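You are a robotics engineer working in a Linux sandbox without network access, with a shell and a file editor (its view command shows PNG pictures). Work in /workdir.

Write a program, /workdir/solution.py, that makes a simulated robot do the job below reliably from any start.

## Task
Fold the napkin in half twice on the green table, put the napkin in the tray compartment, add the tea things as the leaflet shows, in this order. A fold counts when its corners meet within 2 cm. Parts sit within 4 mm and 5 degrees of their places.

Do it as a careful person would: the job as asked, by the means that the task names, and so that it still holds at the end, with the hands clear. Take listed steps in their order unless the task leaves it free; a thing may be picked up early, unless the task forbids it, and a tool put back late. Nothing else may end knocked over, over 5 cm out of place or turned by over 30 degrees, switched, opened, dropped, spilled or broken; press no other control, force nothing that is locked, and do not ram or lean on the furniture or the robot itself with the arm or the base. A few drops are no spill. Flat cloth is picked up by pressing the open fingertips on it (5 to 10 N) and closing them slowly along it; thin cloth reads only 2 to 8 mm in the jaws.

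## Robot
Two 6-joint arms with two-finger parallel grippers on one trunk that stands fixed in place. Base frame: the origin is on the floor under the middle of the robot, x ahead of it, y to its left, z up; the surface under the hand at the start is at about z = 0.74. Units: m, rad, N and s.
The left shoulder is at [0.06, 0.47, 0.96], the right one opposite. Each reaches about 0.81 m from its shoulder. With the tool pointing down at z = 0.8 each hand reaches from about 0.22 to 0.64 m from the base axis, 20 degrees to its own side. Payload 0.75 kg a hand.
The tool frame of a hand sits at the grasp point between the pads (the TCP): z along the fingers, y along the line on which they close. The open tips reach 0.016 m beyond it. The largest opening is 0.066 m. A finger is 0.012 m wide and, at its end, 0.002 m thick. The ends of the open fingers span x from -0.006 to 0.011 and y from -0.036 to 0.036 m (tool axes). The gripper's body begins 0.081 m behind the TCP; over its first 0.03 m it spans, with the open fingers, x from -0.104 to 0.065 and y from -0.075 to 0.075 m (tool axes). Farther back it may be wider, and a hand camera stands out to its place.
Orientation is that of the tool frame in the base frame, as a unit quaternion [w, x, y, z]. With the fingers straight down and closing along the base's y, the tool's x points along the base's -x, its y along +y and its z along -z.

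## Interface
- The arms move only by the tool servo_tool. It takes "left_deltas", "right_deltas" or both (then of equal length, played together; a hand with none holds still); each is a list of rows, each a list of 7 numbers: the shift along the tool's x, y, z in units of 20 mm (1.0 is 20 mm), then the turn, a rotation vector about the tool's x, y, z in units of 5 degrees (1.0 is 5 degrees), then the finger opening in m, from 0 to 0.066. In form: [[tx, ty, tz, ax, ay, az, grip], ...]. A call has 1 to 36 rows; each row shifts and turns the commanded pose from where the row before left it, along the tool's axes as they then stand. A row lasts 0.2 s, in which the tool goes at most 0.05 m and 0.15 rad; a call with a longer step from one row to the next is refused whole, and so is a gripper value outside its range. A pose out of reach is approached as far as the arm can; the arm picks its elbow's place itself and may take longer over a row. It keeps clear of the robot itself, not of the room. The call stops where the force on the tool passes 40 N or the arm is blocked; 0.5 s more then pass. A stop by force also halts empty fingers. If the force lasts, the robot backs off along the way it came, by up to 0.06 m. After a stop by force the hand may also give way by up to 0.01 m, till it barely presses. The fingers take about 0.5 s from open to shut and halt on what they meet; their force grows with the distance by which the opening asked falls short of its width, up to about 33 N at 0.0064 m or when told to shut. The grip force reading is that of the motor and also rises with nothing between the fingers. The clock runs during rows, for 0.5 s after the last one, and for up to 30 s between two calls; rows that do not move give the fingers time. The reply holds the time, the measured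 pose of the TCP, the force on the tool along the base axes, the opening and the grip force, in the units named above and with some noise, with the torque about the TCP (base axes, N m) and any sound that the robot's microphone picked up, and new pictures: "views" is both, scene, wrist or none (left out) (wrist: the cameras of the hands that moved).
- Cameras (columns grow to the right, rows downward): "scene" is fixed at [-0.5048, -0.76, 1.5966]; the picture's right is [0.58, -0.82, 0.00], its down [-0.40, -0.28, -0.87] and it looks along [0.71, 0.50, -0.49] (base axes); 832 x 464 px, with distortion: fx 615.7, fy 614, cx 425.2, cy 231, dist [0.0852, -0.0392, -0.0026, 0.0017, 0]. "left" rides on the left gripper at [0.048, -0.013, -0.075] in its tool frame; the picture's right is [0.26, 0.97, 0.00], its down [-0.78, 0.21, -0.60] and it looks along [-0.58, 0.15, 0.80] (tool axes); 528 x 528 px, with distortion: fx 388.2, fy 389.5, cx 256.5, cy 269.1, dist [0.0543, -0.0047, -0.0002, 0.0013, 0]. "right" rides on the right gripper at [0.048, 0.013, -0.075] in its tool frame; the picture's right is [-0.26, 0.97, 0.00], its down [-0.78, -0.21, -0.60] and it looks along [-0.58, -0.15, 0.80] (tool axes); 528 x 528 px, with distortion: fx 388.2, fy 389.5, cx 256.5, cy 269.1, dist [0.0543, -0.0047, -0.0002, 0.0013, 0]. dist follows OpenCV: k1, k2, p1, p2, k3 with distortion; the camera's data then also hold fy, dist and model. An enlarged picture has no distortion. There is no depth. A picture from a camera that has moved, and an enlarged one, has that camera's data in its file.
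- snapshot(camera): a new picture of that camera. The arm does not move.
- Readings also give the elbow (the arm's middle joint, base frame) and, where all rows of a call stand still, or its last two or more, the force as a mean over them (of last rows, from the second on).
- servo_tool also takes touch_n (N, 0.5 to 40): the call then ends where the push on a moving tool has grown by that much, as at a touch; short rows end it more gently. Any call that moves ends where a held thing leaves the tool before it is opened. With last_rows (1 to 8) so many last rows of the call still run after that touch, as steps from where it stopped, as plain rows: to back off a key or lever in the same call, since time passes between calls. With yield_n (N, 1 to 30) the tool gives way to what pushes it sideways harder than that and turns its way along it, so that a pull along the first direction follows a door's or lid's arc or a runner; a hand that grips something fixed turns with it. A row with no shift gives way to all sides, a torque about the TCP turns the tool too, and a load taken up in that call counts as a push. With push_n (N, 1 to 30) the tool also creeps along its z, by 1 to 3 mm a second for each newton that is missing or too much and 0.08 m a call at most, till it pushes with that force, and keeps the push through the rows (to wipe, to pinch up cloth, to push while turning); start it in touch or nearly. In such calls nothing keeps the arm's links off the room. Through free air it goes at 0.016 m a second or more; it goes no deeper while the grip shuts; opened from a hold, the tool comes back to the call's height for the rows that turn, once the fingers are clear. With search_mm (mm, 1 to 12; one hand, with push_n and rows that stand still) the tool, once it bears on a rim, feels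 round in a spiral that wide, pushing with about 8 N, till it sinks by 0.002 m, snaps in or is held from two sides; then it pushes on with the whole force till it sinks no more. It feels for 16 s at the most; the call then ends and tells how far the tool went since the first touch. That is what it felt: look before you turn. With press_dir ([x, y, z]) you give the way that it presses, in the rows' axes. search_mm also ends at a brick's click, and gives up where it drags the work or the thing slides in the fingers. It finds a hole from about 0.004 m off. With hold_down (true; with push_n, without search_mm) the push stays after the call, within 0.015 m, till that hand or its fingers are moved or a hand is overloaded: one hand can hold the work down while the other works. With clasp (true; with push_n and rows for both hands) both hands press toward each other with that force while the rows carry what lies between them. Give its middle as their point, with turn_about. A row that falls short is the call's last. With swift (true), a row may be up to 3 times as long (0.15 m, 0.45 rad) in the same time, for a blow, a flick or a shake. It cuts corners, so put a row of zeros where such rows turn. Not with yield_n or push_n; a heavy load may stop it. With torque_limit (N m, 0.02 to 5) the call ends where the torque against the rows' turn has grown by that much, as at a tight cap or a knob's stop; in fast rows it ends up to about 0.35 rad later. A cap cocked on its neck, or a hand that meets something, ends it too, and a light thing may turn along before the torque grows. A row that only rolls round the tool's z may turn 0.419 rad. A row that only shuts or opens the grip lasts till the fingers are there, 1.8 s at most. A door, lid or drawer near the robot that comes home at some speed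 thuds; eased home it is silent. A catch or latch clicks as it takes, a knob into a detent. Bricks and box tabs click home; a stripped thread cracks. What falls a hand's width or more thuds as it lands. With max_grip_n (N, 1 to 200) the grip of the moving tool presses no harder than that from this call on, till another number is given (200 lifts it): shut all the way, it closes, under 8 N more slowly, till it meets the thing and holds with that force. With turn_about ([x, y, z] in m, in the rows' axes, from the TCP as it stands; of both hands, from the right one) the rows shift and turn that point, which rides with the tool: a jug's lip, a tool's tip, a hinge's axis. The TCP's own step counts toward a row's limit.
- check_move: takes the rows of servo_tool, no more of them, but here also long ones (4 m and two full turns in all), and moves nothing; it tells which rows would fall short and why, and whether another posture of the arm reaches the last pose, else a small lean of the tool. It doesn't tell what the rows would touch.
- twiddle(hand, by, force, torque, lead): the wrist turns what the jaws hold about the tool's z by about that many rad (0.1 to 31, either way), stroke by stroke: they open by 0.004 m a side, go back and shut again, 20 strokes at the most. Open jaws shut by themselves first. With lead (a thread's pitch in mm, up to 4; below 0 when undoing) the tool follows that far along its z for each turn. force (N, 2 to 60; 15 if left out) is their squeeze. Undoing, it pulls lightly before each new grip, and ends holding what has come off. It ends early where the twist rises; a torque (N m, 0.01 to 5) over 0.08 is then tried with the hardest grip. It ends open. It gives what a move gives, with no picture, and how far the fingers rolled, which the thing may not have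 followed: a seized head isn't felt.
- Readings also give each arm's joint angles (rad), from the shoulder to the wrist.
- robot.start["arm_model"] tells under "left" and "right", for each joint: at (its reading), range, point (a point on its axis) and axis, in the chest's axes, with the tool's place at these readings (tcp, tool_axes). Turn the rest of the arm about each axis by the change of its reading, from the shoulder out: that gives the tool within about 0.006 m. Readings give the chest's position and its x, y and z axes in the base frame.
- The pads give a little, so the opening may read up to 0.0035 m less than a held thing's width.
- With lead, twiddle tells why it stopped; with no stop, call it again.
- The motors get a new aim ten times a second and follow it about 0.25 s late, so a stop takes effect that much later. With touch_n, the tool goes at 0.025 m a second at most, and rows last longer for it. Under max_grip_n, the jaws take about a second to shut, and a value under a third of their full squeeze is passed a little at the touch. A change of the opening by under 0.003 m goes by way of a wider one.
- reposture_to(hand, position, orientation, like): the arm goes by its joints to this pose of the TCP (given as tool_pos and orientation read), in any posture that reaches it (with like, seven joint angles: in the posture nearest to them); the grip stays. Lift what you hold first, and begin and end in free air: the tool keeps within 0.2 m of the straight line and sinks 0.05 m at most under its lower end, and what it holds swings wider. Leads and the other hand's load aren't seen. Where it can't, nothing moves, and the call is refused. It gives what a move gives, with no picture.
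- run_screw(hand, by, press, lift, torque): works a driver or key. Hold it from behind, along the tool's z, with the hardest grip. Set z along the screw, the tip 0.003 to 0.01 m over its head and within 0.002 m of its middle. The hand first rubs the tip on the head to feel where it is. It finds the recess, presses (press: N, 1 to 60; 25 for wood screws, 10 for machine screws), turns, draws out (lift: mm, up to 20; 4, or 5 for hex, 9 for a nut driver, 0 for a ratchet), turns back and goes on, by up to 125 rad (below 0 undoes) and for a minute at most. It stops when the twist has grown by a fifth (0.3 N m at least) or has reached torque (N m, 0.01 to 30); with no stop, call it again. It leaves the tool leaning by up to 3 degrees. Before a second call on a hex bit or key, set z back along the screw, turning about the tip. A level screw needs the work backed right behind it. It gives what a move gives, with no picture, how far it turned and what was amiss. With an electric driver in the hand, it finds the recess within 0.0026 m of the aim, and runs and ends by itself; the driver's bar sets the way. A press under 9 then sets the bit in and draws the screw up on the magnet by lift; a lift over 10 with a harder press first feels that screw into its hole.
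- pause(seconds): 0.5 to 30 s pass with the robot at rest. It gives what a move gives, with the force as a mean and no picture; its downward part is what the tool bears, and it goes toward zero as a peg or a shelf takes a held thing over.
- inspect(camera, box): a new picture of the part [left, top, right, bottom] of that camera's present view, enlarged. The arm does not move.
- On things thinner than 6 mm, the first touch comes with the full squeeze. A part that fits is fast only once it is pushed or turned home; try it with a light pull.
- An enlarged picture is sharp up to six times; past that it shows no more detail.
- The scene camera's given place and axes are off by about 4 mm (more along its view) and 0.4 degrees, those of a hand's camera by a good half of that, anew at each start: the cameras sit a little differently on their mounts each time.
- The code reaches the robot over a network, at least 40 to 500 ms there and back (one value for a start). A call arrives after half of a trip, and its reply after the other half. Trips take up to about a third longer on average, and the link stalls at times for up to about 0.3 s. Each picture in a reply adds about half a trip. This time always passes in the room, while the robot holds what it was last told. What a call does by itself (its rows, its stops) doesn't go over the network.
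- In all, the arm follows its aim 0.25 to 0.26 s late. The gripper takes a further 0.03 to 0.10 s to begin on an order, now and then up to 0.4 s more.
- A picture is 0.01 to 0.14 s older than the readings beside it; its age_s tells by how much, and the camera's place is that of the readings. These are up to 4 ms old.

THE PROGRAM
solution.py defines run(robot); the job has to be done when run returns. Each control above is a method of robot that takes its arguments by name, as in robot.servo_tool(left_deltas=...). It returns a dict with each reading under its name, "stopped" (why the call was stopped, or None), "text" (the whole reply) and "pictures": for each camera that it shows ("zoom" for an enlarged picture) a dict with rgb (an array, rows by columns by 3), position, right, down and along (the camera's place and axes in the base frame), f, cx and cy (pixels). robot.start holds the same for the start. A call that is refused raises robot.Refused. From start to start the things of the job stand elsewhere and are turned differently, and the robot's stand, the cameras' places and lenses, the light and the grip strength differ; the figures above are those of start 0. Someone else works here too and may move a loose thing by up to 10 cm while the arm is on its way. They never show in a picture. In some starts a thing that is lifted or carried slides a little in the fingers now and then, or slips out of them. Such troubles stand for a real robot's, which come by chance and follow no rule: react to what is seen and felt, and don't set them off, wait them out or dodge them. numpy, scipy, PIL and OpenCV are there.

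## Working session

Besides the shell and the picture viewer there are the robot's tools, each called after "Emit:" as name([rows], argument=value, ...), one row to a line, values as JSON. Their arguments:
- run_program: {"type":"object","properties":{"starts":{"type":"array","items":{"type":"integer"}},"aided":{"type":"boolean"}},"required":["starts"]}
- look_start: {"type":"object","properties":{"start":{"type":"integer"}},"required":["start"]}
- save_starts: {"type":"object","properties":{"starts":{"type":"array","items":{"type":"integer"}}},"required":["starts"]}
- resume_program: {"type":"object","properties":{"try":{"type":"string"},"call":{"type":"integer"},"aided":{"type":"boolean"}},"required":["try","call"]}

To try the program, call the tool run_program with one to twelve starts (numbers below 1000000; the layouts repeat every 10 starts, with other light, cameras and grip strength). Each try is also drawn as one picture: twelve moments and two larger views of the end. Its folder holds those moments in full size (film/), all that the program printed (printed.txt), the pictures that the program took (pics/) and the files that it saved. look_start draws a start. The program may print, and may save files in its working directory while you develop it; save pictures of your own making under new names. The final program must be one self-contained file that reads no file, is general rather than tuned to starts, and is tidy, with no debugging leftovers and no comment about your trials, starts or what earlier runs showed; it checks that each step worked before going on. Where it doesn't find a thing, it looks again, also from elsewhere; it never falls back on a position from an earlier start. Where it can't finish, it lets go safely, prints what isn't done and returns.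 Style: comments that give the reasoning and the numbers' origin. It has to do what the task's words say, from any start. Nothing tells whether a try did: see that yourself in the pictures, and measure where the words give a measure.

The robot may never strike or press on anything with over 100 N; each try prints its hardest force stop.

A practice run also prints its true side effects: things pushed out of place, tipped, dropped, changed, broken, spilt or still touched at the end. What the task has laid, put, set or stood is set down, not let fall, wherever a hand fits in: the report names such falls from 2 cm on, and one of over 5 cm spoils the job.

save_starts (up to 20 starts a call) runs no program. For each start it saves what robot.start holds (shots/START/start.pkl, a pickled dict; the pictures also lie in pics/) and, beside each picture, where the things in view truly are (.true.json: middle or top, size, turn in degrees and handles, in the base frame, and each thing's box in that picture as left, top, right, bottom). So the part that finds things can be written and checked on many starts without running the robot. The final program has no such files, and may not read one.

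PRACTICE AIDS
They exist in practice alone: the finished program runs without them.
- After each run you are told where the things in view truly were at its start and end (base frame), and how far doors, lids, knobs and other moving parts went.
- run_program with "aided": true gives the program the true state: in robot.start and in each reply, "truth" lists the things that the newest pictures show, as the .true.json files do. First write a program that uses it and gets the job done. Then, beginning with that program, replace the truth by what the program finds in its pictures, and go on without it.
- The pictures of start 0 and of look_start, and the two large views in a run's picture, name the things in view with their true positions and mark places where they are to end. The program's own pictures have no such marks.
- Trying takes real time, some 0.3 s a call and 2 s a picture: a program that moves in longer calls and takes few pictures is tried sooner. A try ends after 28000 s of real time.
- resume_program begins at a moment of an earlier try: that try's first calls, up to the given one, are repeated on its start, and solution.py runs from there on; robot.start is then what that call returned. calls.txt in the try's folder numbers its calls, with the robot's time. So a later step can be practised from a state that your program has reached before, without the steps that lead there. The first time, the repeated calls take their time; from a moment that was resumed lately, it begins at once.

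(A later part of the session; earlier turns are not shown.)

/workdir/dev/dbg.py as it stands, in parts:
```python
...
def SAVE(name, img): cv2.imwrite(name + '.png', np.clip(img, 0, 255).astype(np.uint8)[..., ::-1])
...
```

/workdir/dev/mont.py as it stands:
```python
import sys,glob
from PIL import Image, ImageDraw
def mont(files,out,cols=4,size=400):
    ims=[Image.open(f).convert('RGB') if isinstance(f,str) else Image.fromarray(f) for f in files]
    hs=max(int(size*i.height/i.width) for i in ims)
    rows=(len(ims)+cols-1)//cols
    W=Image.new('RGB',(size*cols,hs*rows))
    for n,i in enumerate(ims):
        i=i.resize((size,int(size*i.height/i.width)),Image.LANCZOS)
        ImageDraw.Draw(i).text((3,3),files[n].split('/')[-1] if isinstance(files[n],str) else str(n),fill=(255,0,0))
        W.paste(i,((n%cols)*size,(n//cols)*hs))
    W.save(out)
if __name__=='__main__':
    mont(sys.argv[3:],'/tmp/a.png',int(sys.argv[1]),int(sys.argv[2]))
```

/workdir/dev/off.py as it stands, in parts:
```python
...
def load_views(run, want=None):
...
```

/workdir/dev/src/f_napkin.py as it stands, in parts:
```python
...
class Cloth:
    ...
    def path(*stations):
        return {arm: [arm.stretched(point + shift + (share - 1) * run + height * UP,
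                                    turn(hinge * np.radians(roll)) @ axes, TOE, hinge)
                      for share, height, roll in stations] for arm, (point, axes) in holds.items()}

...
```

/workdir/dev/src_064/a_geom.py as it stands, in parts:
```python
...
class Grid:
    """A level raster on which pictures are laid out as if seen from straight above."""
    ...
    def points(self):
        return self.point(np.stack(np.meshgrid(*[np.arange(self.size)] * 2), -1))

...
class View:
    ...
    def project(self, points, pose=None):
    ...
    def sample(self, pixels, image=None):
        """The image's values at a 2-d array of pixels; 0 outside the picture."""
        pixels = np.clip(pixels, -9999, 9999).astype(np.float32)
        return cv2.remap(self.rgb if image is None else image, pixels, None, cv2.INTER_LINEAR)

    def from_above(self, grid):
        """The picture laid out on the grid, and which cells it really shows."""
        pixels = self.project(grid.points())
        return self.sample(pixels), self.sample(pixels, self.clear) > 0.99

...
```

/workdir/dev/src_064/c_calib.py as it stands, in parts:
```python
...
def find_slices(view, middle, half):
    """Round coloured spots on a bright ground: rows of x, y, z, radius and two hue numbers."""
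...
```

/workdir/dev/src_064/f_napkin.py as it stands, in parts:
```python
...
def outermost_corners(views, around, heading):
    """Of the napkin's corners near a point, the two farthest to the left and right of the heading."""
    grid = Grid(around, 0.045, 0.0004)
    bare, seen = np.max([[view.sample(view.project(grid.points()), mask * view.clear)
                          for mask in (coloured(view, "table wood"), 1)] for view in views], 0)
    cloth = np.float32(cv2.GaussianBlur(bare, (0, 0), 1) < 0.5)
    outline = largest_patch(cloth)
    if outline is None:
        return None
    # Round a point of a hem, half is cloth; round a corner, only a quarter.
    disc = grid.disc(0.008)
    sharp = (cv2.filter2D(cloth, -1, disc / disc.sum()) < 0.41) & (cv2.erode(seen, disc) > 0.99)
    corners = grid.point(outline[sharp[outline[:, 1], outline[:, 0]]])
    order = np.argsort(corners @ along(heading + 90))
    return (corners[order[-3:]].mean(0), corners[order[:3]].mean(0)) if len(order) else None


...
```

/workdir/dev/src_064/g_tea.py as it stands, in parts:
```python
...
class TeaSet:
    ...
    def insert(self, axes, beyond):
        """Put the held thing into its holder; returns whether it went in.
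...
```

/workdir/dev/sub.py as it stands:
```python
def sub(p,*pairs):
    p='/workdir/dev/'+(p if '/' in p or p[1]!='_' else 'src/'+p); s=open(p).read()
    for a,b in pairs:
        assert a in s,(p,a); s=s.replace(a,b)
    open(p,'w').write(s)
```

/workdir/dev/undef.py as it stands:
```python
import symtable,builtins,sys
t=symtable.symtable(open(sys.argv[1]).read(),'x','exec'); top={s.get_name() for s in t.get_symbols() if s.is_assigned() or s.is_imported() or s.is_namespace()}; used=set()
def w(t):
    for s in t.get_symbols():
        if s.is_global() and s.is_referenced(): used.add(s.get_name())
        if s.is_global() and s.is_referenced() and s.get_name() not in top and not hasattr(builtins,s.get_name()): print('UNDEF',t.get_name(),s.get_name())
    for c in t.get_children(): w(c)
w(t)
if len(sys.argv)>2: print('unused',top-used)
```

View /tmp/a.png

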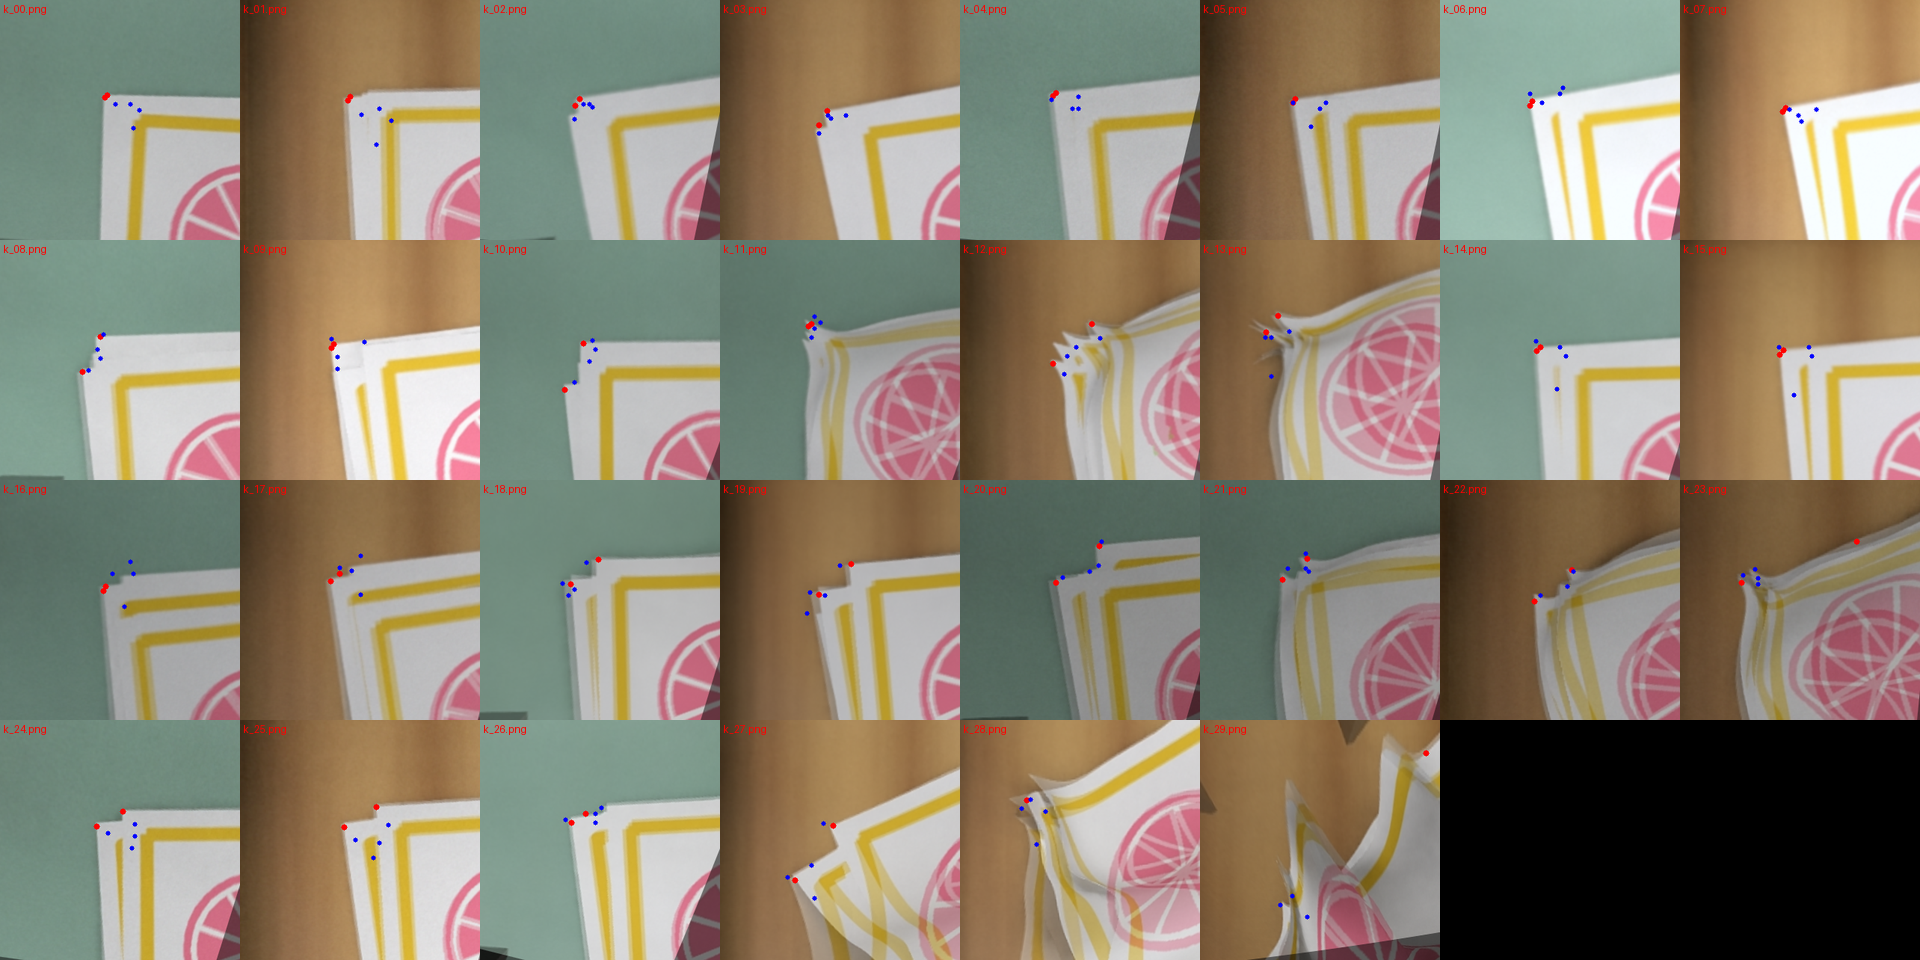

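```bash
cd /workdir/dev; cat > /tmp/t.py <<'E'
import sys,re; sys.path.insert(0,'/workdir/dev')
from off import *
data=pickle.load(open('/tmp/k.pkl','rb'))
pal=np.array([[255,255,255],[100,160,130],[255,150,200],[200,160,0],[255,255,0],[150,255,0],[0,120,0],[150,90,30]],np.float32)
os.system('rm /tmp/m_*')
for i in (23,28):
    name,views,m,h,C=data[i]; g=Grid(m,.045,.0002)
    for k,v in enumerate(views):
        SAVE('/tmp/m_%d_%da'%(i,k),np.rot90(v.from_above(g)[0],1)[:,::-1]); SAVE('/tmp/m_%d_%db'%(i,k),np.rot90(v.sample(v.project(g.points()),pal[v.hues]*v.clear[...,None]),1)[:,::-1])
E
python3 /tmp/t.py; python3 mont.py 4 450 /tmp/m_*.png
```

```text
rm: cannot remove '/tmp/m_*': No such file or directory
```

View /tmp/a.png

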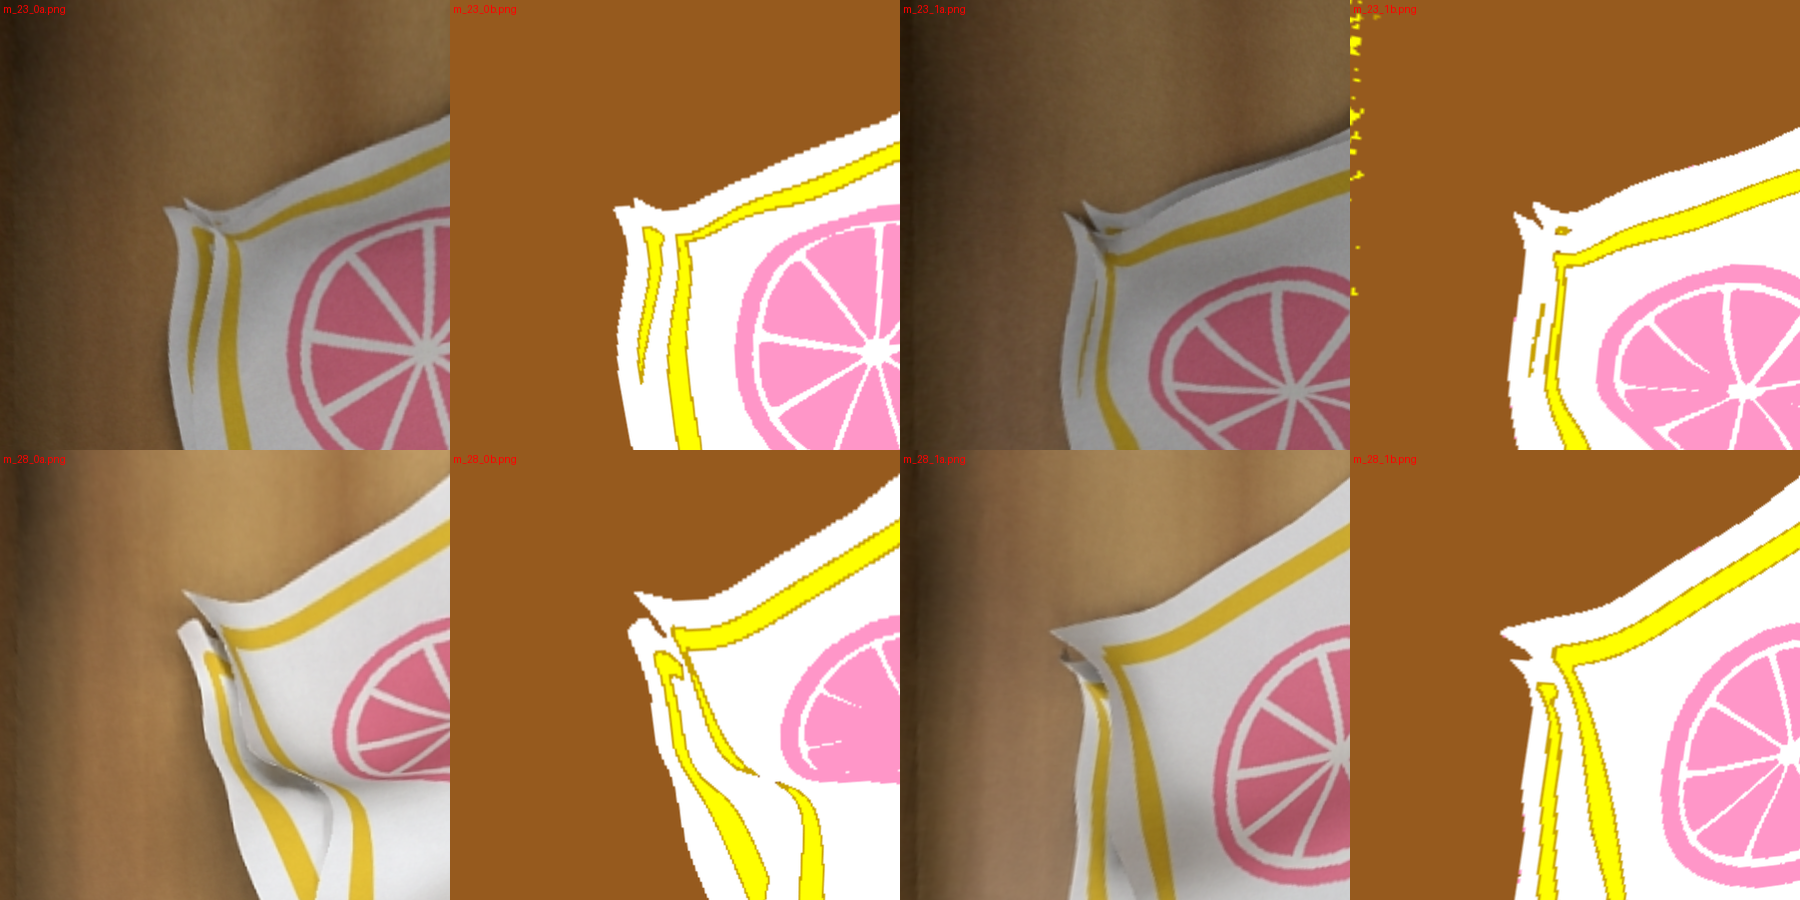

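```bash
cd /workdir/dev; cp src_064/f_napkin.py src/; cat > /tmp/s.py <<'E'
from sub import sub
sub('f_napkin.py',
('(cv2.erode(seen, disc) > 0.99)','(cv2.erode(seen, disc, borderValue=0) > 0.99)'))
E
PYTHONPATH=. python3 /tmp/s.py; python3 kt.py | awk '{print $1,$2,$3,$5,$7,$9,$11,$12}' | column -c 200
```

```text
bash: column: command not found
```

```bash
cd /workdir/dev; python3 kt.py | awk '{print $1,$2,$3,$5,$7,$9,$11,$12}' | paste - - -
```

```text
0 064_start50 74 10 1 0 [4, 3]	1 064_start50 97 12 1 8 [6, 6]	2 064_start51 71 7 5 5 [2, 2]
3 064_start51 93 10 8 9 [0, 1]	4 064_start52 74 9 1 4 [1, 2]	5 064_start52 95 11 1 2 [0, 1]
6 064_start53 73 11 1 8 [4, 2]	7 064_start53 94 9 1 5 [2, 1]	8 064_start54 72 13 13 17 [2, 1]
9 064_start54 93 12 1 -1 [2, 2]	10 064_start55 74 15 16 21 [4, 3]	11 064_start55 88 7 1 -8 [2, 1]
12 064_start55 112 16 18 -10 [4, 4]	13 064_start55 124 16 8 -9 [1, 5]	14 064_start56 73 17 1 -4 [3, 2]
15 064_start56 96 16 1 -2 [2, 2]	16 064_start57 74 15 3 -7 [6, 3]	17 064_start57 95 13 6 -15 [5, 1]
18 064_start58 74 12 12 -7 [2, 4]	19 064_start58 96 19 17 -5 [3, 4]	20 064_start59 73 18 18 -9 [2, 1]
21 064_start59 86 7 11 -7 [4, 1]	22 064_start59 112 13 16 -19 [2, 0]	23 064_start59 125 5 6 -18 [3, 1]
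24 064_start60 74 9 10 -19 [4, 5]	25 064_start60 95 12 13 -21 [5, 6]	26 064_start68 73 12 9 -17 [2, 1]
27 064_start68 96 25 22 -3 [2, 3]	28 064_start68 109 19 6 -24 [1, 5]	29 064_start68 123 37 63 -12 [1, 58]
```

```bash
cd /workdir; cat dev/e29b.py dev/var.sh dev/sq.sh dev/logs.sh; dev/var.sh dev/e29b.py "dict(pic=0)"; python3 dev/undef.py solution.py
```

```text
_add=TeaSet.add
def add(tea,n):
    _add(tea,n); LOG(TRUE(n)); CKPT('n%d'%REC.n,tea.rig,tray=(tea.tray.middle,tea.tray.heading),things=tea.things,done=tea.done,middle=tea.middle)
TeaSet.add=add
def main(robot): _run(robot); CORN('end')
#!/bin/bash
# var.sh body.py "PAR dict" [ckpt] ["'run',call"]
cd /workdir; (cat dev/hooks.py $1; echo "PAR=$2"; [ -n "$4" ] && echo "REPLAY=($4)") > /tmp/exp.py; dev/mk.sh /tmp/exp.py $3
#!/bin/bash
# sq.sh prefix : true (=) and seen (~) corner spreads through the squaring
for d in /workdir/runs/$1_*; do echo -n "${d##*start}: "; awk '/ST look/{printf "%s",$NF} /\] corners/{printf "~%.0f ",$NF*1000} /stowed/{printf "| tray "} /STOPPED/{printf "[stop] "} /Trouble|Error/{printf "%s ",$0}' $d/log.txt | cut -c1-250; echo; done | grep .
#!/bin/bash
# logs.sh [grep pattern] : logs of the latest run_program call; montage of its s*.png
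rm -f /tmp/a.png; cd /workdir; n=$(ls -d runs/* | tail -1 | cut -d_ -f1)
for d in ${n}_*; do echo "== $d"; grep -E "${1:-.}" $d/log.txt | grep -v '^  \|^Trace\|CKPT' | cut -c1-190 | sed 's/\b0\.\([0-9]\)/.\1/g; s/, /,/g; s/  */ /g'; done
python3 dev/mont.py ${2:-6} ${3:-300} $(ls ${n}_*/s[0-9]*${4}*.png) 2>/dev/null; true
UNDEF __init__ REPLAY
```

Emit:
run_program(starts=[61,62,63,64,65,66,67,68,69,70], aided=true)

```text
start 61: the program ran to its end; ended at 737 s after 348 calls; force stops 0; side effects: none; picture: runs/065_start61/film.png
truly, at the start (base frame, m): napkin middle [0.474, 0.04, 0.74], its own corners [[0.306, 0.191, 0.74], [0.323, -0.128, 0.74], [0.642, -0.112, 0.74], [0.625, 0.208, 0.74]], 100% lying open; green table top [0.614, 0.0, 0.74], turned -90.0 degrees; tray compartment top [0.418, -0.315, 0.746], turned -90.0 degrees; pink tea beaker middle [0.69, 0.318, 0.785], turned -56.0 degrees; steel tea strainer middle [0.537, 0.449, 0.773], turned -92.0 degrees; panda lid middle [0.315, 0.407, 0.759], turned -72.0 degrees; green tea caddy middle [0.692, 0.175, 0.771], turned -94.0 degrees; yellow sugar pot middle [0.556, 0.322, 0.766], turned -77.0 degrees; yellow sugar lid middle [0.475, 0.317, 0.755], turned -106.0 degrees; bamboo tea tray middle [0.466, -0.315, 0.752], turned -90.0 degrees
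truly, at the end (base frame, m): napkin middle [0.416, -0.305, 0.751], its own corners [[0.477, -0.231, 0.751], [0.463, -0.229, 0.75], [0.473, -0.227, 0.746], [0.476, -0.238, 0.749]], 19% lying open; green table top [0.614, 0.0, 0.74], turned -90.0 degrees; tray compartment top [0.416, -0.315, 0.746], turned -90.0 degrees; pink tea beaker middle [0.581, -0.234, 0.791], turned -131.0 degrees; steel tea strainer middle [0.582, -0.233, 0.819], turned 171.0 degrees; panda lid middle [0.583, -0.232, 0.864], turned -90.0 degrees; green tea caddy middle [0.581, -0.318, 0.777], turned -126.0 degrees; yellow sugar pot middle [0.582, -0.398, 0.772], turned -135.0 degrees; yellow sugar lid middle [0.582, -0.399, 0.806], turned 164.0 degrees; bamboo tea tray middle [0.464, -0.315, 0.752], turned -90.0 degrees
The napkin is folded and in the tray, and so are the tea things.

start 62: the program ran to its end; ended at 552 s after 275 calls; force stops 0; side effects: none; picture: runs/065_start62/film.png
truly, at the start (base frame, m): napkin middle [0.474, 0.04, 0.74], its own corners [[0.306, 0.191, 0.74], [0.323, -0.128, 0.74], [0.642, -0.112, 0.74], [0.625, 0.208, 0.74]], 100% lying open; green table top [0.614, 0.0, 0.74], turned -90.0 degrees; tray compartment top [0.418, -0.315, 0.746], turned -90.0 degrees; pink tea beaker middle [0.648, 0.398, 0.785], turned -102.0 degrees; steel tea strainer middle [0.432, 0.388, 0.773], turned -56.0 degrees; panda lid middle [0.322, 0.419, 0.759], turned -69.0 degrees; green tea caddy middle [0.679, 0.177, 0.771], turned -85.0 degrees; yellow sugar pot middle [0.558, 0.32, 0.766], turned -127.0 degrees; yellow sugar lid middle [0.328, 0.297, 0.755], turned -123.0 degrees; bamboo tea tray middle [0.466, -0.315, 0.752], turned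 -90.0 degrees; pink sticker tin middle [0.384, 1.035, 0.748], turned -6.0 degrees; yellow crayon pack middle [0.524, 1.03, 0.748], turned 5.0 degrees
truly, at the end (base frame, m): napkin middle [0.406, -0.317, 0.749], its own corners [[0.467, -0.228, 0.747], [0.463, -0.231, 0.746], [0.466, -0.233, 0.746], [0.472, -0.238, 0.748]], 21% lying open; green table top [0.614, 0.0, 0.74], turned -90.0 degrees; tray compartment top [0.419, -0.315, 0.746], turned -90.0 degrees; pink tea beaker middle [0.584, -0.232, 0.791], turned -177.0 degrees; steel tea strainer middle [0.584, -0.231, 0.819], turned -131.0 degrees; panda lid middle [0.585, -0.231, 0.864], turned -90.0 degrees; green tea caddy middle [0.585, -0.317, 0.777], turned -130.0 degrees; yellow sugar pot middle [0.584, -0.398, 0.772], turned 173.0 degrees; yellow sugar lid middle [0.584, -0.397, 0.806], turned 165.0 degrees; bamboo tea tray middle [0.467, -0.315, 0.752], turned -90.0 degrees
The napkin is folded and in the tray, and so are the tea things.

start 63: the program ran to its end; ended at 664 s after 287 calls; force stops 0; side effects: none; picture: runs/065_start63/film.png
truly, at the start (base frame, m): napkin middle [0.474, 0.04, 0.74], its own corners [[0.306, 0.191, 0.74], [0.323, -0.128, 0.74], [0.642, -0.112, 0.74], [0.625, 0.208, 0.74]], 100% lying open; green table top [0.614, 0.0, 0.74], turned -90.0 degrees; tray compartment top [0.418, -0.315, 0.746], turned -90.0 degrees; pink tea beaker middle [0.556, 0.407, 0.785], turned -96.0 degrees; steel tea strainer middle [0.455, 0.405, 0.773], turned -81.0 degrees; panda lid middle [0.361, 0.439, 0.759], turned -78.0 degrees; green tea caddy middle [0.702, 0.286, 0.771], turned -100.0 degrees; yellow sugar pot middle [0.455, 0.327, 0.766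], turned -74.0 degrees; yellow sugar lid middle [0.329, 0.306, 0.755], turned -61.0 degrees; bamboo tea tray middle [0.466, -0.315, 0.752], turned -90.0 degrees
truly, at the end (base frame, m): napkin middle [0.412, -0.315, 0.749], its own corners [[0.48, -0.231, 0.747], [0.481, -0.24, 0.747], [0.473, -0.235, 0.746], [0.485, -0.241, 0.748]], 21% lying open; green table top [0.614, 0.0, 0.74], turned -90.0 degrees; tray compartment top [0.418, -0.315, 0.746], turned -90.0 degrees; pink tea beaker middle [0.584, -0.232, 0.791], turned -169.0 degrees; steel tea strainer middle [0.584, -0.233, 0.819], turned -157.0 degrees; panda lid middle [0.585, -0.232, 0.864], turned -91.0 degrees; green tea caddy middle [0.584, -0.318, 0.777], turned -143.0 degrees; yellow sugar pot middle [0.584, -0.398, 0.772], turned -129.0 degrees; yellow sugar lid middle [0.584, -0.398, 0.806], turned -136.0 degrees; bamboo tea tray middle [0.466, -0.316, 0.752], turned -90.0 degrees
The napkin is folded and in the tray, and so are the tea things.

start 64: the program ran to its end; ended at 628 s after 325 calls; force stops 0; side effects: none; picture: runs/065_start64/film.png
truly, at the start (base frame, m): napkin middle [0.474, 0.04, 0.74], its own corners [[0.306, 0.191, 0.74], [0.323, -0.128, 0.74], [0.642, -0.111, 0.74], [0.625, 0.208, 0.74]], 100% lying open; green table top [0.614, 0.0, 0.74], turned -90.0 degrees; tray compartment top [0.418, -0.315, 0.746], turned -90.0 degrees; pink tea beaker middle [0.71, 0.293, 0.785], turned -128.0 degrees; steel tea strainer middle [0.466, 0.376, 0.773], turned -95.0 degrees; panda lid middle [0.333, 0.383, 0.759], turned -76.0 degrees; green tea caddy middle [0.618, 0.297, 0.771], turned -114.0 degrees; yellow sugar pot middle [0.497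, 0.294, 0.766], turned -117.0 degrees; yellow sugar lid middle [0.408, 0.267, 0.755], turned -85.0 degrees; bamboo tea tray middle [0.466, -0.315, 0.752], turned -90.0 degrees
truly, at the end (base frame, m): napkin middle [0.411, -0.314, 0.751], its own corners [[0.472, -0.241, 0.746], [0.471, -0.242, 0.749], [0.468, -0.242, 0.746], [0.466, -0.247, 0.748]], 17% lying open; green table top [0.614, 0.0, 0.74], turned -90.0 degrees; tray compartment top [0.417, -0.315, 0.746], turned -90.0 degrees; pink tea beaker middle [0.583, -0.233, 0.791], turned 155.0 degrees; steel tea strainer middle [0.583, -0.234, 0.819], turned -165.0 degrees; panda lid middle [0.582, -0.234, 0.864], turned -89.0 degrees; green tea caddy middle [0.581, -0.318, 0.777], turned -174.0 degrees; yellow sugar pot middle [0.581, -0.397, 0.772], turned -176.0 degrees; yellow sugar lid middle [0.581, -0.397, 0.806], turned -161.0 degrees; bamboo tea tray middle [0.465, -0.315, 0.752], turned -90.0 degrees
The napkin is folded and in the tray, and so are the tea things.

start 65: the program ran to its end; ended at 549 s after 272 calls; force stops 0; side effects: none; picture: runs/065_start65/film.png
truly, at the start (base frame, m): napkin middle [0.474, 0.04, 0.74], its own corners [[0.306, 0.191, 0.74], [0.323, -0.128, 0.74], [0.642, -0.111, 0.74], [0.625, 0.208, 0.74]], 100% lying open; green table top [0.614, 0.0, 0.74], turned -90.0 degrees; tray compartment top [0.418, -0.315, 0.746], turned -90.0 degrees; pink tea beaker middle [0.688, 0.424, 0.785], turned -65.0 degrees; steel tea strainer middle [0.447, 0.383, 0.773], turned -95.0 degrees; panda lid middle [0.341, 0.453, 0.759], turned -100.0 degrees; green tea caddy middle [0.634, 0.325, 0.771], turned -69.0 degrees; yellow sugar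 pot middle [0.551, 0.292, 0.766], turned -106.0 degrees; yellow sugar lid middle [0.313, 0.313, 0.755], turned -55.0 degrees; pink sticker tin middle [0.384, 1.035, 0.748], turned -6.0 degrees; yellow crayon pack middle [0.524, 1.03, 0.748], turned 5.0 degrees
truly, at the end (base frame, m): napkin middle [0.408, -0.312, 0.749], its own corners [[0.467, -0.222, 0.747], [0.473, -0.229, 0.747], [0.465, -0.228, 0.746], [0.468, -0.232, 0.748]], 22% lying open; green table top [0.614, 0.0, 0.74], turned -90.0 degrees; tray compartment top [0.416, -0.315, 0.746], turned -90.0 degrees; pink tea beaker middle [0.582, -0.232, 0.791], turned -148.0 degrees; steel tea strainer middle [0.583, -0.232, 0.819], turned -170.0 degrees; panda lid middle [0.581, -0.232, 0.864], turned -89.0 degrees; green tea caddy middle [0.58, -0.317, 0.777], turned -113.0 degrees; yellow sugar pot middle [0.581, -0.397, 0.772], turned -167.0 degrees; yellow sugar lid middle [0.581, -0.397, 0.806], turned -130.0 degrees; bamboo tea tray middle [0.464, -0.315, 0.752], turned -90.0 degrees
The napkin is folded and in the tray, and so are the tea things.

start 66: the program ran to its end; ended at 574 s after 273 calls; force stops 0; side effects: none; picture: runs/065_start66/film.png
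truly, at the start (base frame, m): napkin middle [0.474, 0.04, 0.74], its own corners [[0.306, 0.191, 0.74], [0.323, -0.128, 0.74], [0.642, -0.111, 0.74], [0.625, 0.208, 0.74]], 100% lying open; green table top [0.614, 0.0, 0.74], turned -90.0 degrees; tray compartment top [0.418, -0.315, 0.746], turned -90.0 degrees; pink tea beaker middle [0.613, 0.383, 0.785], turned -85.0 degrees; steel tea strainer middle [0.499, 0.395, 0.773], turned -53.0 degrees; panda lid middle [0.314, 0.4, 0.759], turned -66.0 degrees; green tea caddy middle [0.637, 0.272, 0.771], turned -109.0 degrees; yellow sugar pot middle [0.549, 0.306, 0.766], turned -92.0 degrees; yellow sugar lid middle [0.319, 0.262, 0.755], turned -98.0 degrees; bamboo tea tray middle [0.466, -0.315, 0.752], turned -90.0 degrees; pink sticker tin middle [0.384, 1.035, 0.748], turned -6.0 degrees
truly, at the end (base frame, m): napkin middle [0.418, -0.316, 0.749], its own corners [[0.482, -0.227, 0.747], [0.483, -0.239, 0.747], [0.48, -0.236, 0.746], [0.484, -0.239, 0.748]], 21% lying open; green table top [0.614, 0.0, 0.74], turned -90.0 degrees; tray compartment top [0.422, -0.312, 0.746], turned -90.0 degrees; pink tea beaker middle [0.586, -0.23, 0.791], turned -161.0 degrees; steel tea strainer middle [0.585, -0.231, 0.819], turned -124.0 degrees; panda lid middle [0.584, -0.232, 0.864], turned -90.0 degrees; green tea caddy middle [0.587, -0.314, 0.777], turned -154.0 degrees; yellow sugar pot middle [0.587, -0.394, 0.772], turned -150.0 degrees; yellow sugar lid middle [0.587, -0.393, 0.806], turned -158.0 degrees; bamboo tea tray middle [0.47, -0.312, 0.752], turned -90.0 degrees
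The napkin is folded and in the tray, and so are the tea things.

start 67: the program ran to its end; ended at 543 s after 281 calls; force stops 0; side effects: none; picture: runs/065_start67/film.png
truly, at the start (base frame, m): napkin middle [0.474, 0.04, 0.74], its own corners [[0.306, 0.191, 0.74], [0.323, -0.128, 0.74], [0.642, -0.111, 0.74], [0.625, 0.208, 0.74]], 100% lying open; green table top [0.614, 0.0, 0.74], turned -90.0 degrees; tray compartment top [0.418, -0.315, 0.746], turned -90.0 degrees; pink tea beaker middle [0.653, 0.32, 0.785], turned -66.0 degrees; steel tea strainer middle [0.476, 0.462, 0.773], turned -65.0 degrees; panda lid middle [0.352, 0.458, 0.759], turned -77.0 degrees; green tea caddy middle [0.695, 0.219, 0.771], turned -115.0 degrees; yellow sugar pot middle [0.52, 0.311, 0.766], turned -124.0 degrees; yellow sugar lid middle [0.407, 0.279, 0.755], turned -113.0 degrees; bamboo tea tray middle [0.466, -0.315, 0.752], turned -90.0 degrees
truly, at the end (base frame, m): napkin middle [0.407, -0.321, 0.75], its own corners [[0.475, -0.237, 0.75], [0.477, -0.247, 0.746], [0.471, -0.246, 0.746], [0.476, -0.248, 0.748]], 20% lying open; green table top [0.614, 0.0, 0.74], turned -90.0 degrees; tray compartment top [0.416, -0.316, 0.746], turned -90.0 degrees; pink tea beaker middle [0.581, -0.233, 0.791], turned -146.0 degrees; steel tea strainer middle [0.582, -0.232, 0.819], turned -162.0 degrees; panda lid middle [0.583, -0.232, 0.864], turned -90.0 degrees; green tea caddy middle [0.582, -0.318, 0.777], turned -160.0 degrees; yellow sugar pot middle [0.581, -0.398, 0.772], turned 176.0 degrees; yellow sugar lid middle [0.582, -0.398, 0.806], turned 175.0 degrees; bamboo tea tray middle [0.464, -0.316, 0.752], turned -90.0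 degrees
The napkin is folded and in the tray, and so are the tea things.

start 68: the program ran to its end; ended at 705 s after 355 calls; force stops 0; side effects: none; picture: runs/065_start68/film.png
truly, at the start (base frame, m): napkin middle [0.524, 0.04, 0.74], its own corners [[0.356, 0.191, 0.74], [0.373, -0.128, 0.74], [0.692, -0.112, 0.74], [0.675, 0.208, 0.74]], 100% lying open; green table top [0.664, 0.0, 0.74], turned -90.0 degrees; tray compartment top [0.468, -0.315, 0.746], turned -90.0 degrees; pink tea beaker middle [0.713, 0.334, 0.785], turned -111.0 degrees; steel tea strainer middle [0.618, 0.33, 0.773], turned -75.0 degrees; panda lid middle [0.391, 0.447, 0.759], turned -68.0 degrees; green tea caddy middle [0.643, 0.245, 0.771], turned -85.0 degrees; yellow sugar pot middle [0.53, 0.33, 0.766], turned -115.0 degrees; yellow sugar lid middle [0.438, 0.332, 0.755], turned -86.0 degrees; bamboo tea tray middle [0.516, -0.315, 0.752], turned -90.0 degrees; pink sticker tin middle [0.434, 1.035, 0.748], turned -6.0 degrees
truly, at the end (base frame, m): napkin middle [0.47, -0.321, 0.751], its own corners [[0.535, -0.246, 0.75], [0.526, -0.252, 0.746], [0.525, -0.25, 0.746], [0.531, -0.254, 0.746]], 19% lying open; green table top [0.664, 0.0, 0.74], turned -90.0 degrees; tray compartment top [0.466, -0.316, 0.746], turned -90.0 degrees; pink tea beaker middle [0.632, -0.233, 0.791], turned 176.0 degrees; steel tea strainer middle [0.634, -0.233, 0.819], turned -150.0 degrees; panda lid middle [0.635, -0.232, 0.864], turned -90.0 degrees; green tea caddy middle [0.632, -0.318, 0.777], turned -129.0 degrees; yellow sugar pot middle [0.631, -0.398, 0.772], turned -160.0 degrees; yellow sugar lid middle [0.631, -0.397, 0.806], turned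 -161.0 degrees; bamboo tea tray middle [0.514, -0.316, 0.752], turned -90.0 degrees
The napkin is folded and in the tray, and so are the tea things.

start 69: the program ran to its end; ended at 515 s after 287 calls; force stops 0; side effects: none; picture: runs/065_start69/film.png
truly, at the start (base frame, m): napkin middle [0.474, 0.04, 0.74], its own corners [[0.306, 0.191, 0.74], [0.323, -0.128, 0.74], [0.642, -0.111, 0.74], [0.625, 0.208, 0.74]], 100% lying open; green table top [0.614, 0.0, 0.74], turned -90.0 degrees; tray compartment top [0.418, -0.315, 0.746], turned -90.0 degrees; pink tea beaker middle [0.563, 0.424, 0.785], turned -96.0 degrees; steel tea strainer middle [0.457, 0.449, 0.773], turned -102.0 degrees; panda lid middle [0.45, 0.297, 0.759], turned -70.0 degrees; green tea caddy middle [0.674, 0.174, 0.771], turned -107.0 degrees; yellow sugar pot middle [0.568, 0.339, 0.766], turned -99.0 degrees; yellow sugar lid middle [0.317, 0.316, 0.755], turned -110.0 degrees; bamboo tea tray middle [0.466, -0.315, 0.752], turned -90.0 degrees
truly, at the end (base frame, m): napkin middle [0.416, -0.324, 0.749], its own corners [[0.488, -0.245, 0.747], [0.489, -0.249, 0.747], [0.483, -0.249, 0.746], [0.486, -0.253, 0.748]], 20% lying open; green table top [0.614, 0.0, 0.74], turned -90.0 degrees; tray compartment top [0.419, -0.315, 0.746], turned -90.0 degrees; pink tea beaker middle [0.584, -0.232, 0.791], turned 172.0 degrees; steel tea strainer middle [0.585, -0.233, 0.819], turned 167.0 degrees; panda lid middle [0.586, -0.232, 0.864], turned -89.0 degrees; green tea caddy middle [0.584, -0.316, 0.777], turned -151.0 degrees; yellow sugar pot middle [0.585, -0.398, 0.772], turned -158.0 degrees; yellow sugar lid middle [0.585, -0.397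, 0.806], turned 177.0 degrees; bamboo tea tray middle [0.467, -0.315, 0.752], turned -90.0 degrees
The napkin is folded and in the tray, and so are the tea things.

start 70: the program ran to its end; ended at 88 s after 69 calls; force stops 0; side effects: none; picture: runs/065_start70/film.png
truly, at the start (base frame, m): napkin middle [0.474, 0.04, 0.74], its own corners [[0.306, 0.191, 0.74], [0.323, -0.128, 0.74], [0.642, -0.112, 0.74], [0.625, 0.208, 0.74]], 100% lying open; green table top [0.614, 0.0, 0.74], turned -90.0 degrees; tray compartment top [0.418, -0.315, 0.746], turned -90.0 degrees; pink tea beaker middle [0.648, 0.395, 0.785], turned -105.0 degrees; steel tea strainer middle [0.472, 0.388, 0.773], turned -102.0 degrees; panda lid middle [0.336, 0.433, 0.759], turned -76.0 degrees; green tea caddy middle [0.578, 0.281, 0.771], turned -62.0 degrees; yellow sugar pot middle [0.427, 0.282, 0.766], turned -114.0 degrees; yellow sugar lid middle [0.343, 0.269, 0.755], turned -60.0 degrees; bamboo tea tray middle [0.466, -0.315, 0.752], turned -90.0 degrees
truly, at the end (base frame, m): napkin middle [0.474, 0.04, 0.74], its own corners [[0.306, 0.191, 0.74], [0.323, -0.128, 0.74], [0.642, -0.112, 0.74], [0.625, 0.208, 0.74]], 100% lying open; green table top [0.614, 0.0, 0.74], turned -90.0 degrees; tray compartment top [0.418, -0.315, 0.746], turned -90.0 degrees; pink tea beaker middle [0.648, 0.395, 0.785], turned -105.0 degrees; steel tea strainer middle [0.472, 0.388, 0.773], turned -102.0 degrees; panda lid middle [0.336, 0.433, 0.759], turned -76.0 degrees; green tea caddy middle [0.578, 0.281, 0.771], turned -62.0 degrees; yellow sugar pot middle [0.427, 0.282, 0.766], turned -114.0 degrees; yellow sugar lid middle [0.343, 0.269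, 0.755], turned -60.0 degrees; bamboo tea tray middle [0.466, -0.315, 0.752], turned -90.0 degrees
Stopped: the cameras could not be calibrated on the napkin. Not done: fold the napkin twice, put the napkin in the tray, add the beaker, add the strainer, add the panda lid, add the caddy, add the sugar pot, add the sugar lid.
```

```bash
cd /workdir; dev/sq.sh 065; grep -h "TROUBLE\|STOPPED\|SOUND\|second pass" runs/065_*/log.txt | cut -c1-200; grep -c . runs/065_start70/log.txt; cat > /tmp/t.py <<'E'
import sys; sys.path.insert(0,'dev')
from off import *
V=load_views('runs/065_start70')
os.system('rm -f /tmp/m_*')
for v in V[:16]:
    s=find_slices(v,np.array([.474,.04,.74]),.3); print(v.n,v.camera,v.caller[-1],len(s),np.percentile(v.rgb,[50,90,99],axis=(0,1)).round().tolist())
    SAVE('/tmp/m_%03d'%v.n,v.rgb)
E
python3 /tmp/t.py; python3 dev/mont.py 6 320 /tmp/m_*
```

```text
61: =14~13 | tray =23~19 =18~18 =15~12 [stop] 
62: =9~2 | tray =12~12 
63: =9~1 | tray =13~13 
64: =14~16 =8~8 | tray =13~16 =8~5 
65: =9~4 | tray =9~9 
66: =13~1 | tray =12~1 
67: =11~2 | tray =11~2 
68: =18~16 =13~9 [stop] | tray =17~18 =12~7 [stop] 
69: =8~9 | tray =8~1 
70: 
[196 424s] STOPPED stopped in row 17 (right hand): the held thing left the tool; the commanded pose is now the measured one
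[196 424s] TROUBLE the panda lid slipped from the hand
[100 203s] STOPPED stopped in row 4 (right hand): the held thing left the tool; the commanded pose is now the measured one
[132 266s] TROUBLE the beaker was not where it had been seen
[293 586s] STOPPED stopped in row 16 (right hand): the held thing left the tool; the commanded pose is now the measured one
[293 586s] TROUBLE the sugar pot slipped from the hand
[104 184s] TROUBLE the beaker was not where it had been seen
2
2 right find_print 14 [[120.0, 135.0, 104.0], [189.0, 185.0, 172.0], [207.0, 203.0, 192.0]]
4 left calibrate 1 [[78.0, 136.0, 141.0], [132.0, 186.0, 214.0], [145.0, 199.0, 229.0]]
5 right calibrate 13 [[118.0, 139.0, 119.0], [191.0, 187.0, 176.0], [208.0, 206.0, 196.0]]
7 left calibrate 0 [[88.0, 151.0, 154.0], [144.0, 200.0, 230.0], [156.0, 217.0, 251.0]]
8 right calibrate 10 [[129.0, 151.0, 128.0], [201.0, 199.0, 189.0], [214.0, 208.0, 198.0]]
10 left calibrate 0 [[89.0, 146.0, 153.0], [144.0, 204.0, 235.0], [158.0, 210.0, 242.0]]
11 right calibrate 11 [[128.0, 149.0, 128.0], [205.0, 203.0, 194.0], [220.0, 212.0, 201.0]]
13 left calibrate 0 [[125.0, 168.0, 179.0], [155.0, 218.0, 252.0], [171.0, 227.0, 255.0]]
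14 right calibrate 7 [[161.0, 157.0, 136.0], [195.0, 191.0, 182.0], [208.0, 205.0, 196.0]]
16 left calibrate 0 [[86.0, 153.0, 161.0], [144.0, 200.0, 228.0], [162.0, 223.0, 255.0]]
17 right calibrate 4 [[111.0, 127.0, 105.0], [186.0, 181.0, 168.0], [205.0, 203.0, 195.0]]
19 left calibrate 2 [[81.0, 135.0, 133.0], [137.0, 192.0, 219.0], [151.0, 209.0, 242.0]]
20 right calibrate 13 [[118.0, 129.0, 97.0], [198.0, 194.0, 182.0], [219.0, 216.0, 207.0]]
22 scene calibrate 16 [[115.0, 138.0, 118.0], [199.0, 197.0, 189.0], [221.0, 209.0, 195.0]]
24 right find_print 14 [[120.0, 136.0, 107.0], [190.0, 186.0, 172.0], [207.0, 202.0, 192.0]]
26 left calibrate 3 [[93.0, 160.0, 165.0], [155.0, 218.0, 249.0], [170.0, 233.0, 255.0]]
```

View /tmp/a.png

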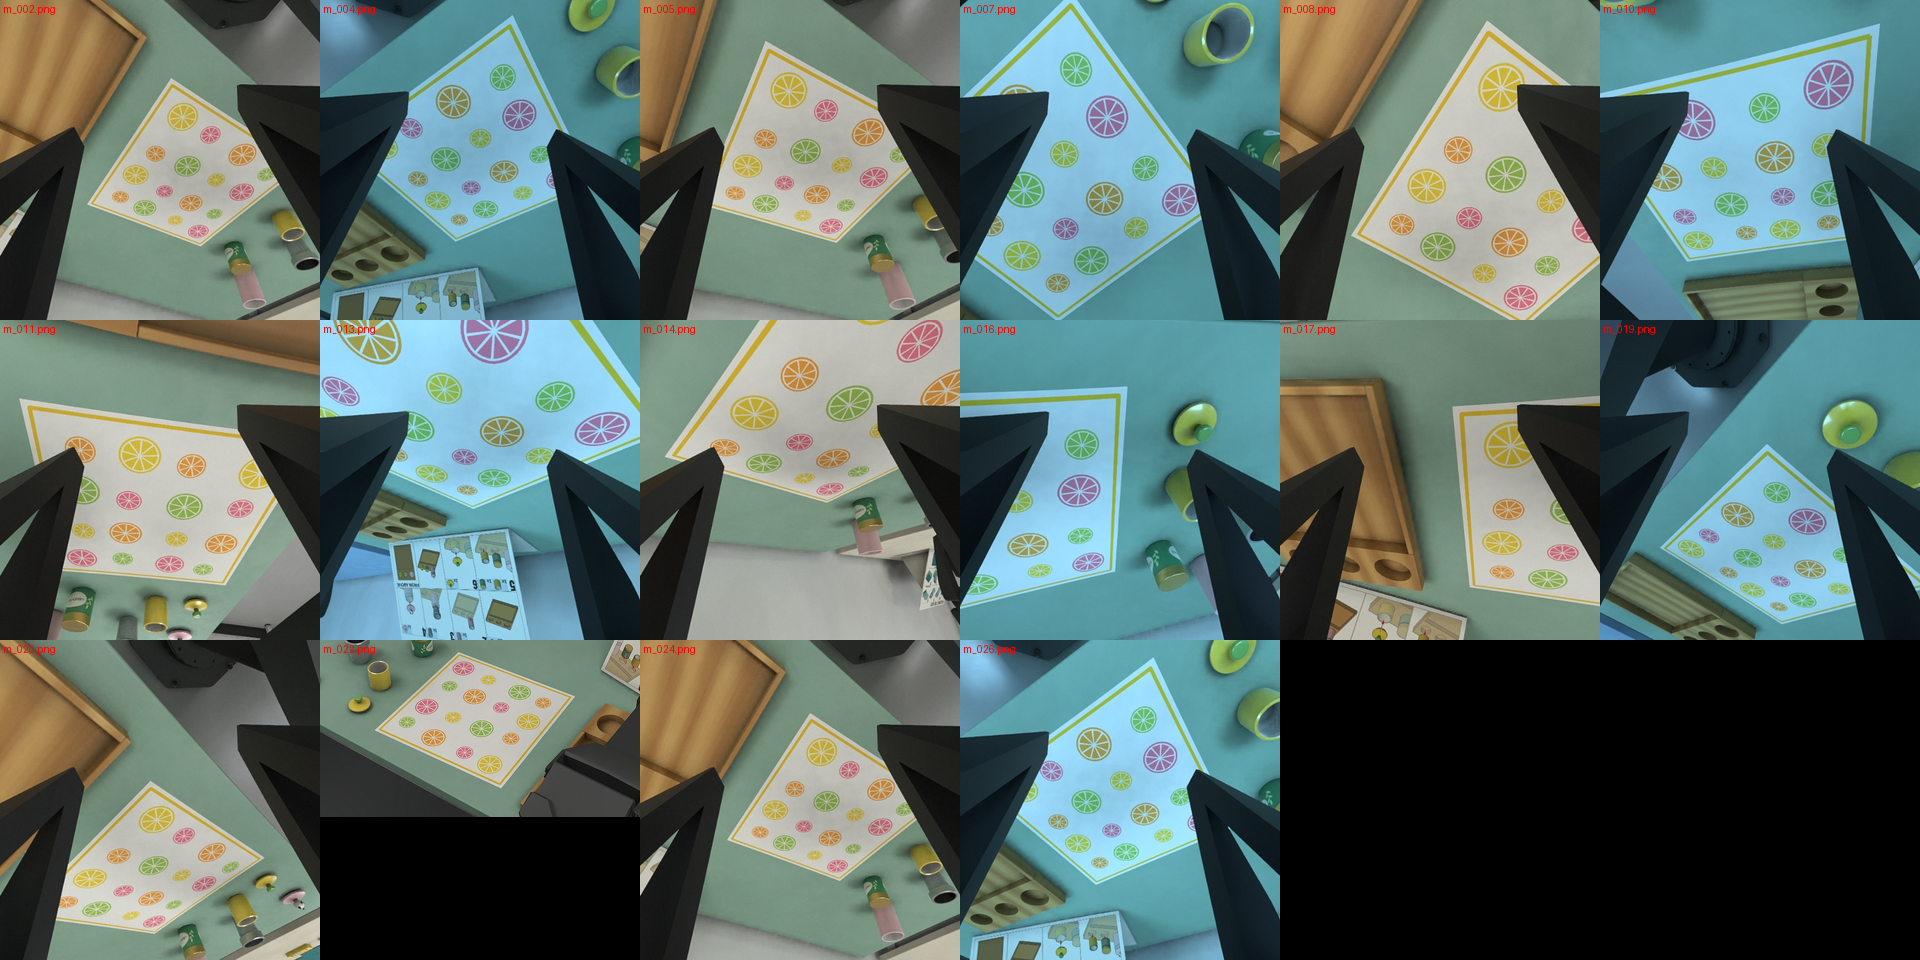

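Emit:
save_starts(starts=[100,101,102,103,104,105,106,107,108,109,110,111,112,113,114,115,116,117,118,119])

```text
shots/100: start.pkl, pics/000_scene.true.json, pics/000_right.true.json, pics/000_left.true.json
shots/101: start.pkl, pics/000_scene.true.json, pics/000_right.true.json, pics/000_left.true.json
shots/102: start.pkl, pics/000_scene.true.json, pics/000_right.true.json, pics/000_left.true.json
shots/103: start.pkl, pics/000_scene.true.json, pics/000_right.true.json, pics/000_left.true.json
shots/104: start.pkl, pics/000_scene.true.json, pics/000_right.true.json, pics/000_left.true.json
shots/105: start.pkl, pics/000_scene.true.json, pics/000_right.true.json, pics/000_left.true.json
shots/106: start.pkl, pics/000_scene.true.json, pics/000_right.true.json, pics/000_left.true.json
shots/107: start.pkl, pics/000_scene.true.json, pics/000_right.true.json, pics/000_left.true.json
shots/108: start.pkl, pics/000_scene.true.json, pics/000_right.true.json, pics/000_left.true.json
shots/109: start.pkl, pics/000_scene.true.json, pics/000_right.true.json, pics/000_left.true.json
shots/110: start.pkl, pics/000_scene.true.json, pics/000_right.true.json, pics/000_left.true.json
shots/111: start.pkl, pics/000_scene.true.json, pics/000_right.true.json, pics/000_left.true.json
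shots/112: start.pkl, pics/000_scene.true.json, pics/000_right.true.json, pics/000_left.true.json
shots/113: start.pkl, pics/000_scene.true.json, pics/000_right.true.json, pics/000_left.true.json
shots/114: start.pkl, pics/000_scene.true.json, pics/000_right.true.json, pics/000_left.true.json
shots/115: start.pkl, pics/000_scene.true.json, pics/000_right.true.json, pics/000_left.true.json
shots/116: start.pkl, pics/000_scene.true.json, pics/000_right.true.json, pics/000_left.true.json
shots/117: start.pkl, pics/000_scene.true.json, pics/000_right.true.json, pics/000_left.true.json
shots/118: start.pkl, pics/000_scene.true.json, pics/000_right.true.json, pics/000_left.true.json
shots/119: start.pkl, pics/000_scene.true.json, pics/000_right.true.json, pics/000_left.true.json
```

Emit:
save_starts(starts=[120,121,122,123,124,125,126,127,128,129,130,131,132,133,134,135,136,137,138,139])

```text
shots/120: start.pkl, pics/000_scene.true.json, pics/000_right.true.json, pics/000_left.true.json
shots/121: start.pkl, pics/000_scene.true.json, pics/000_right.true.json, pics/000_left.true.json
shots/122: start.pkl, pics/000_scene.true.json, pics/000_right.true.json, pics/000_left.true.json
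shots/123: start.pkl, pics/000_scene.true.json, pics/000_right.true.json, pics/000_left.true.json
shots/124: start.pkl, pics/000_scene.true.json, pics/000_right.true.json, pics/000_left.true.json
shots/125: start.pkl, pics/000_scene.true.json, pics/000_right.true.json, pics/000_left.true.json
shots/126: start.pkl, pics/000_scene.true.json, pics/000_right.true.json, pics/000_left.true.json
shots/127: start.pkl, pics/000_scene.true.json, pics/000_right.true.json, pics/000_left.true.json
shots/128: start.pkl, pics/000_scene.true.json, pics/000_right.true.json, pics/000_left.true.json
shots/129: start.pkl, pics/000_scene.true.json, pics/000_right.true.json, pics/000_left.true.json
shots/130: start.pkl, pics/000_scene.true.json, pics/000_right.true.json, pics/000_left.true.json
shots/131: start.pkl, pics/000_scene.true.json, pics/000_right.true.json, pics/000_left.true.json
shots/132: start.pkl, pics/000_scene.true.json, pics/000_right.true.json, pics/000_left.true.json
shots/133: start.pkl, pics/000_scene.true.json, pics/000_right.true.json, pics/000_left.true.json
shots/134: start.pkl, pics/000_scene.true.json, pics/000_right.true.json, pics/000_left.true.json
shots/135: start.pkl, pics/000_scene.true.json, pics/000_right.true.json, pics/000_left.true.json
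shots/136: start.pkl, pics/000_scene.true.json, pics/000_right.true.json, pics/000_left.true.json
shots/137: start.pkl, pics/000_scene.true.json, pics/000_right.true.json, pics/000_left.true.json
shots/138: start.pkl, pics/000_scene.true.json, pics/000_right.true.json, pics/000_left.true.json
shots/139: start.pkl, pics/000_scene.true.json, pics/000_right.true.json, pics/000_left.true.json
```

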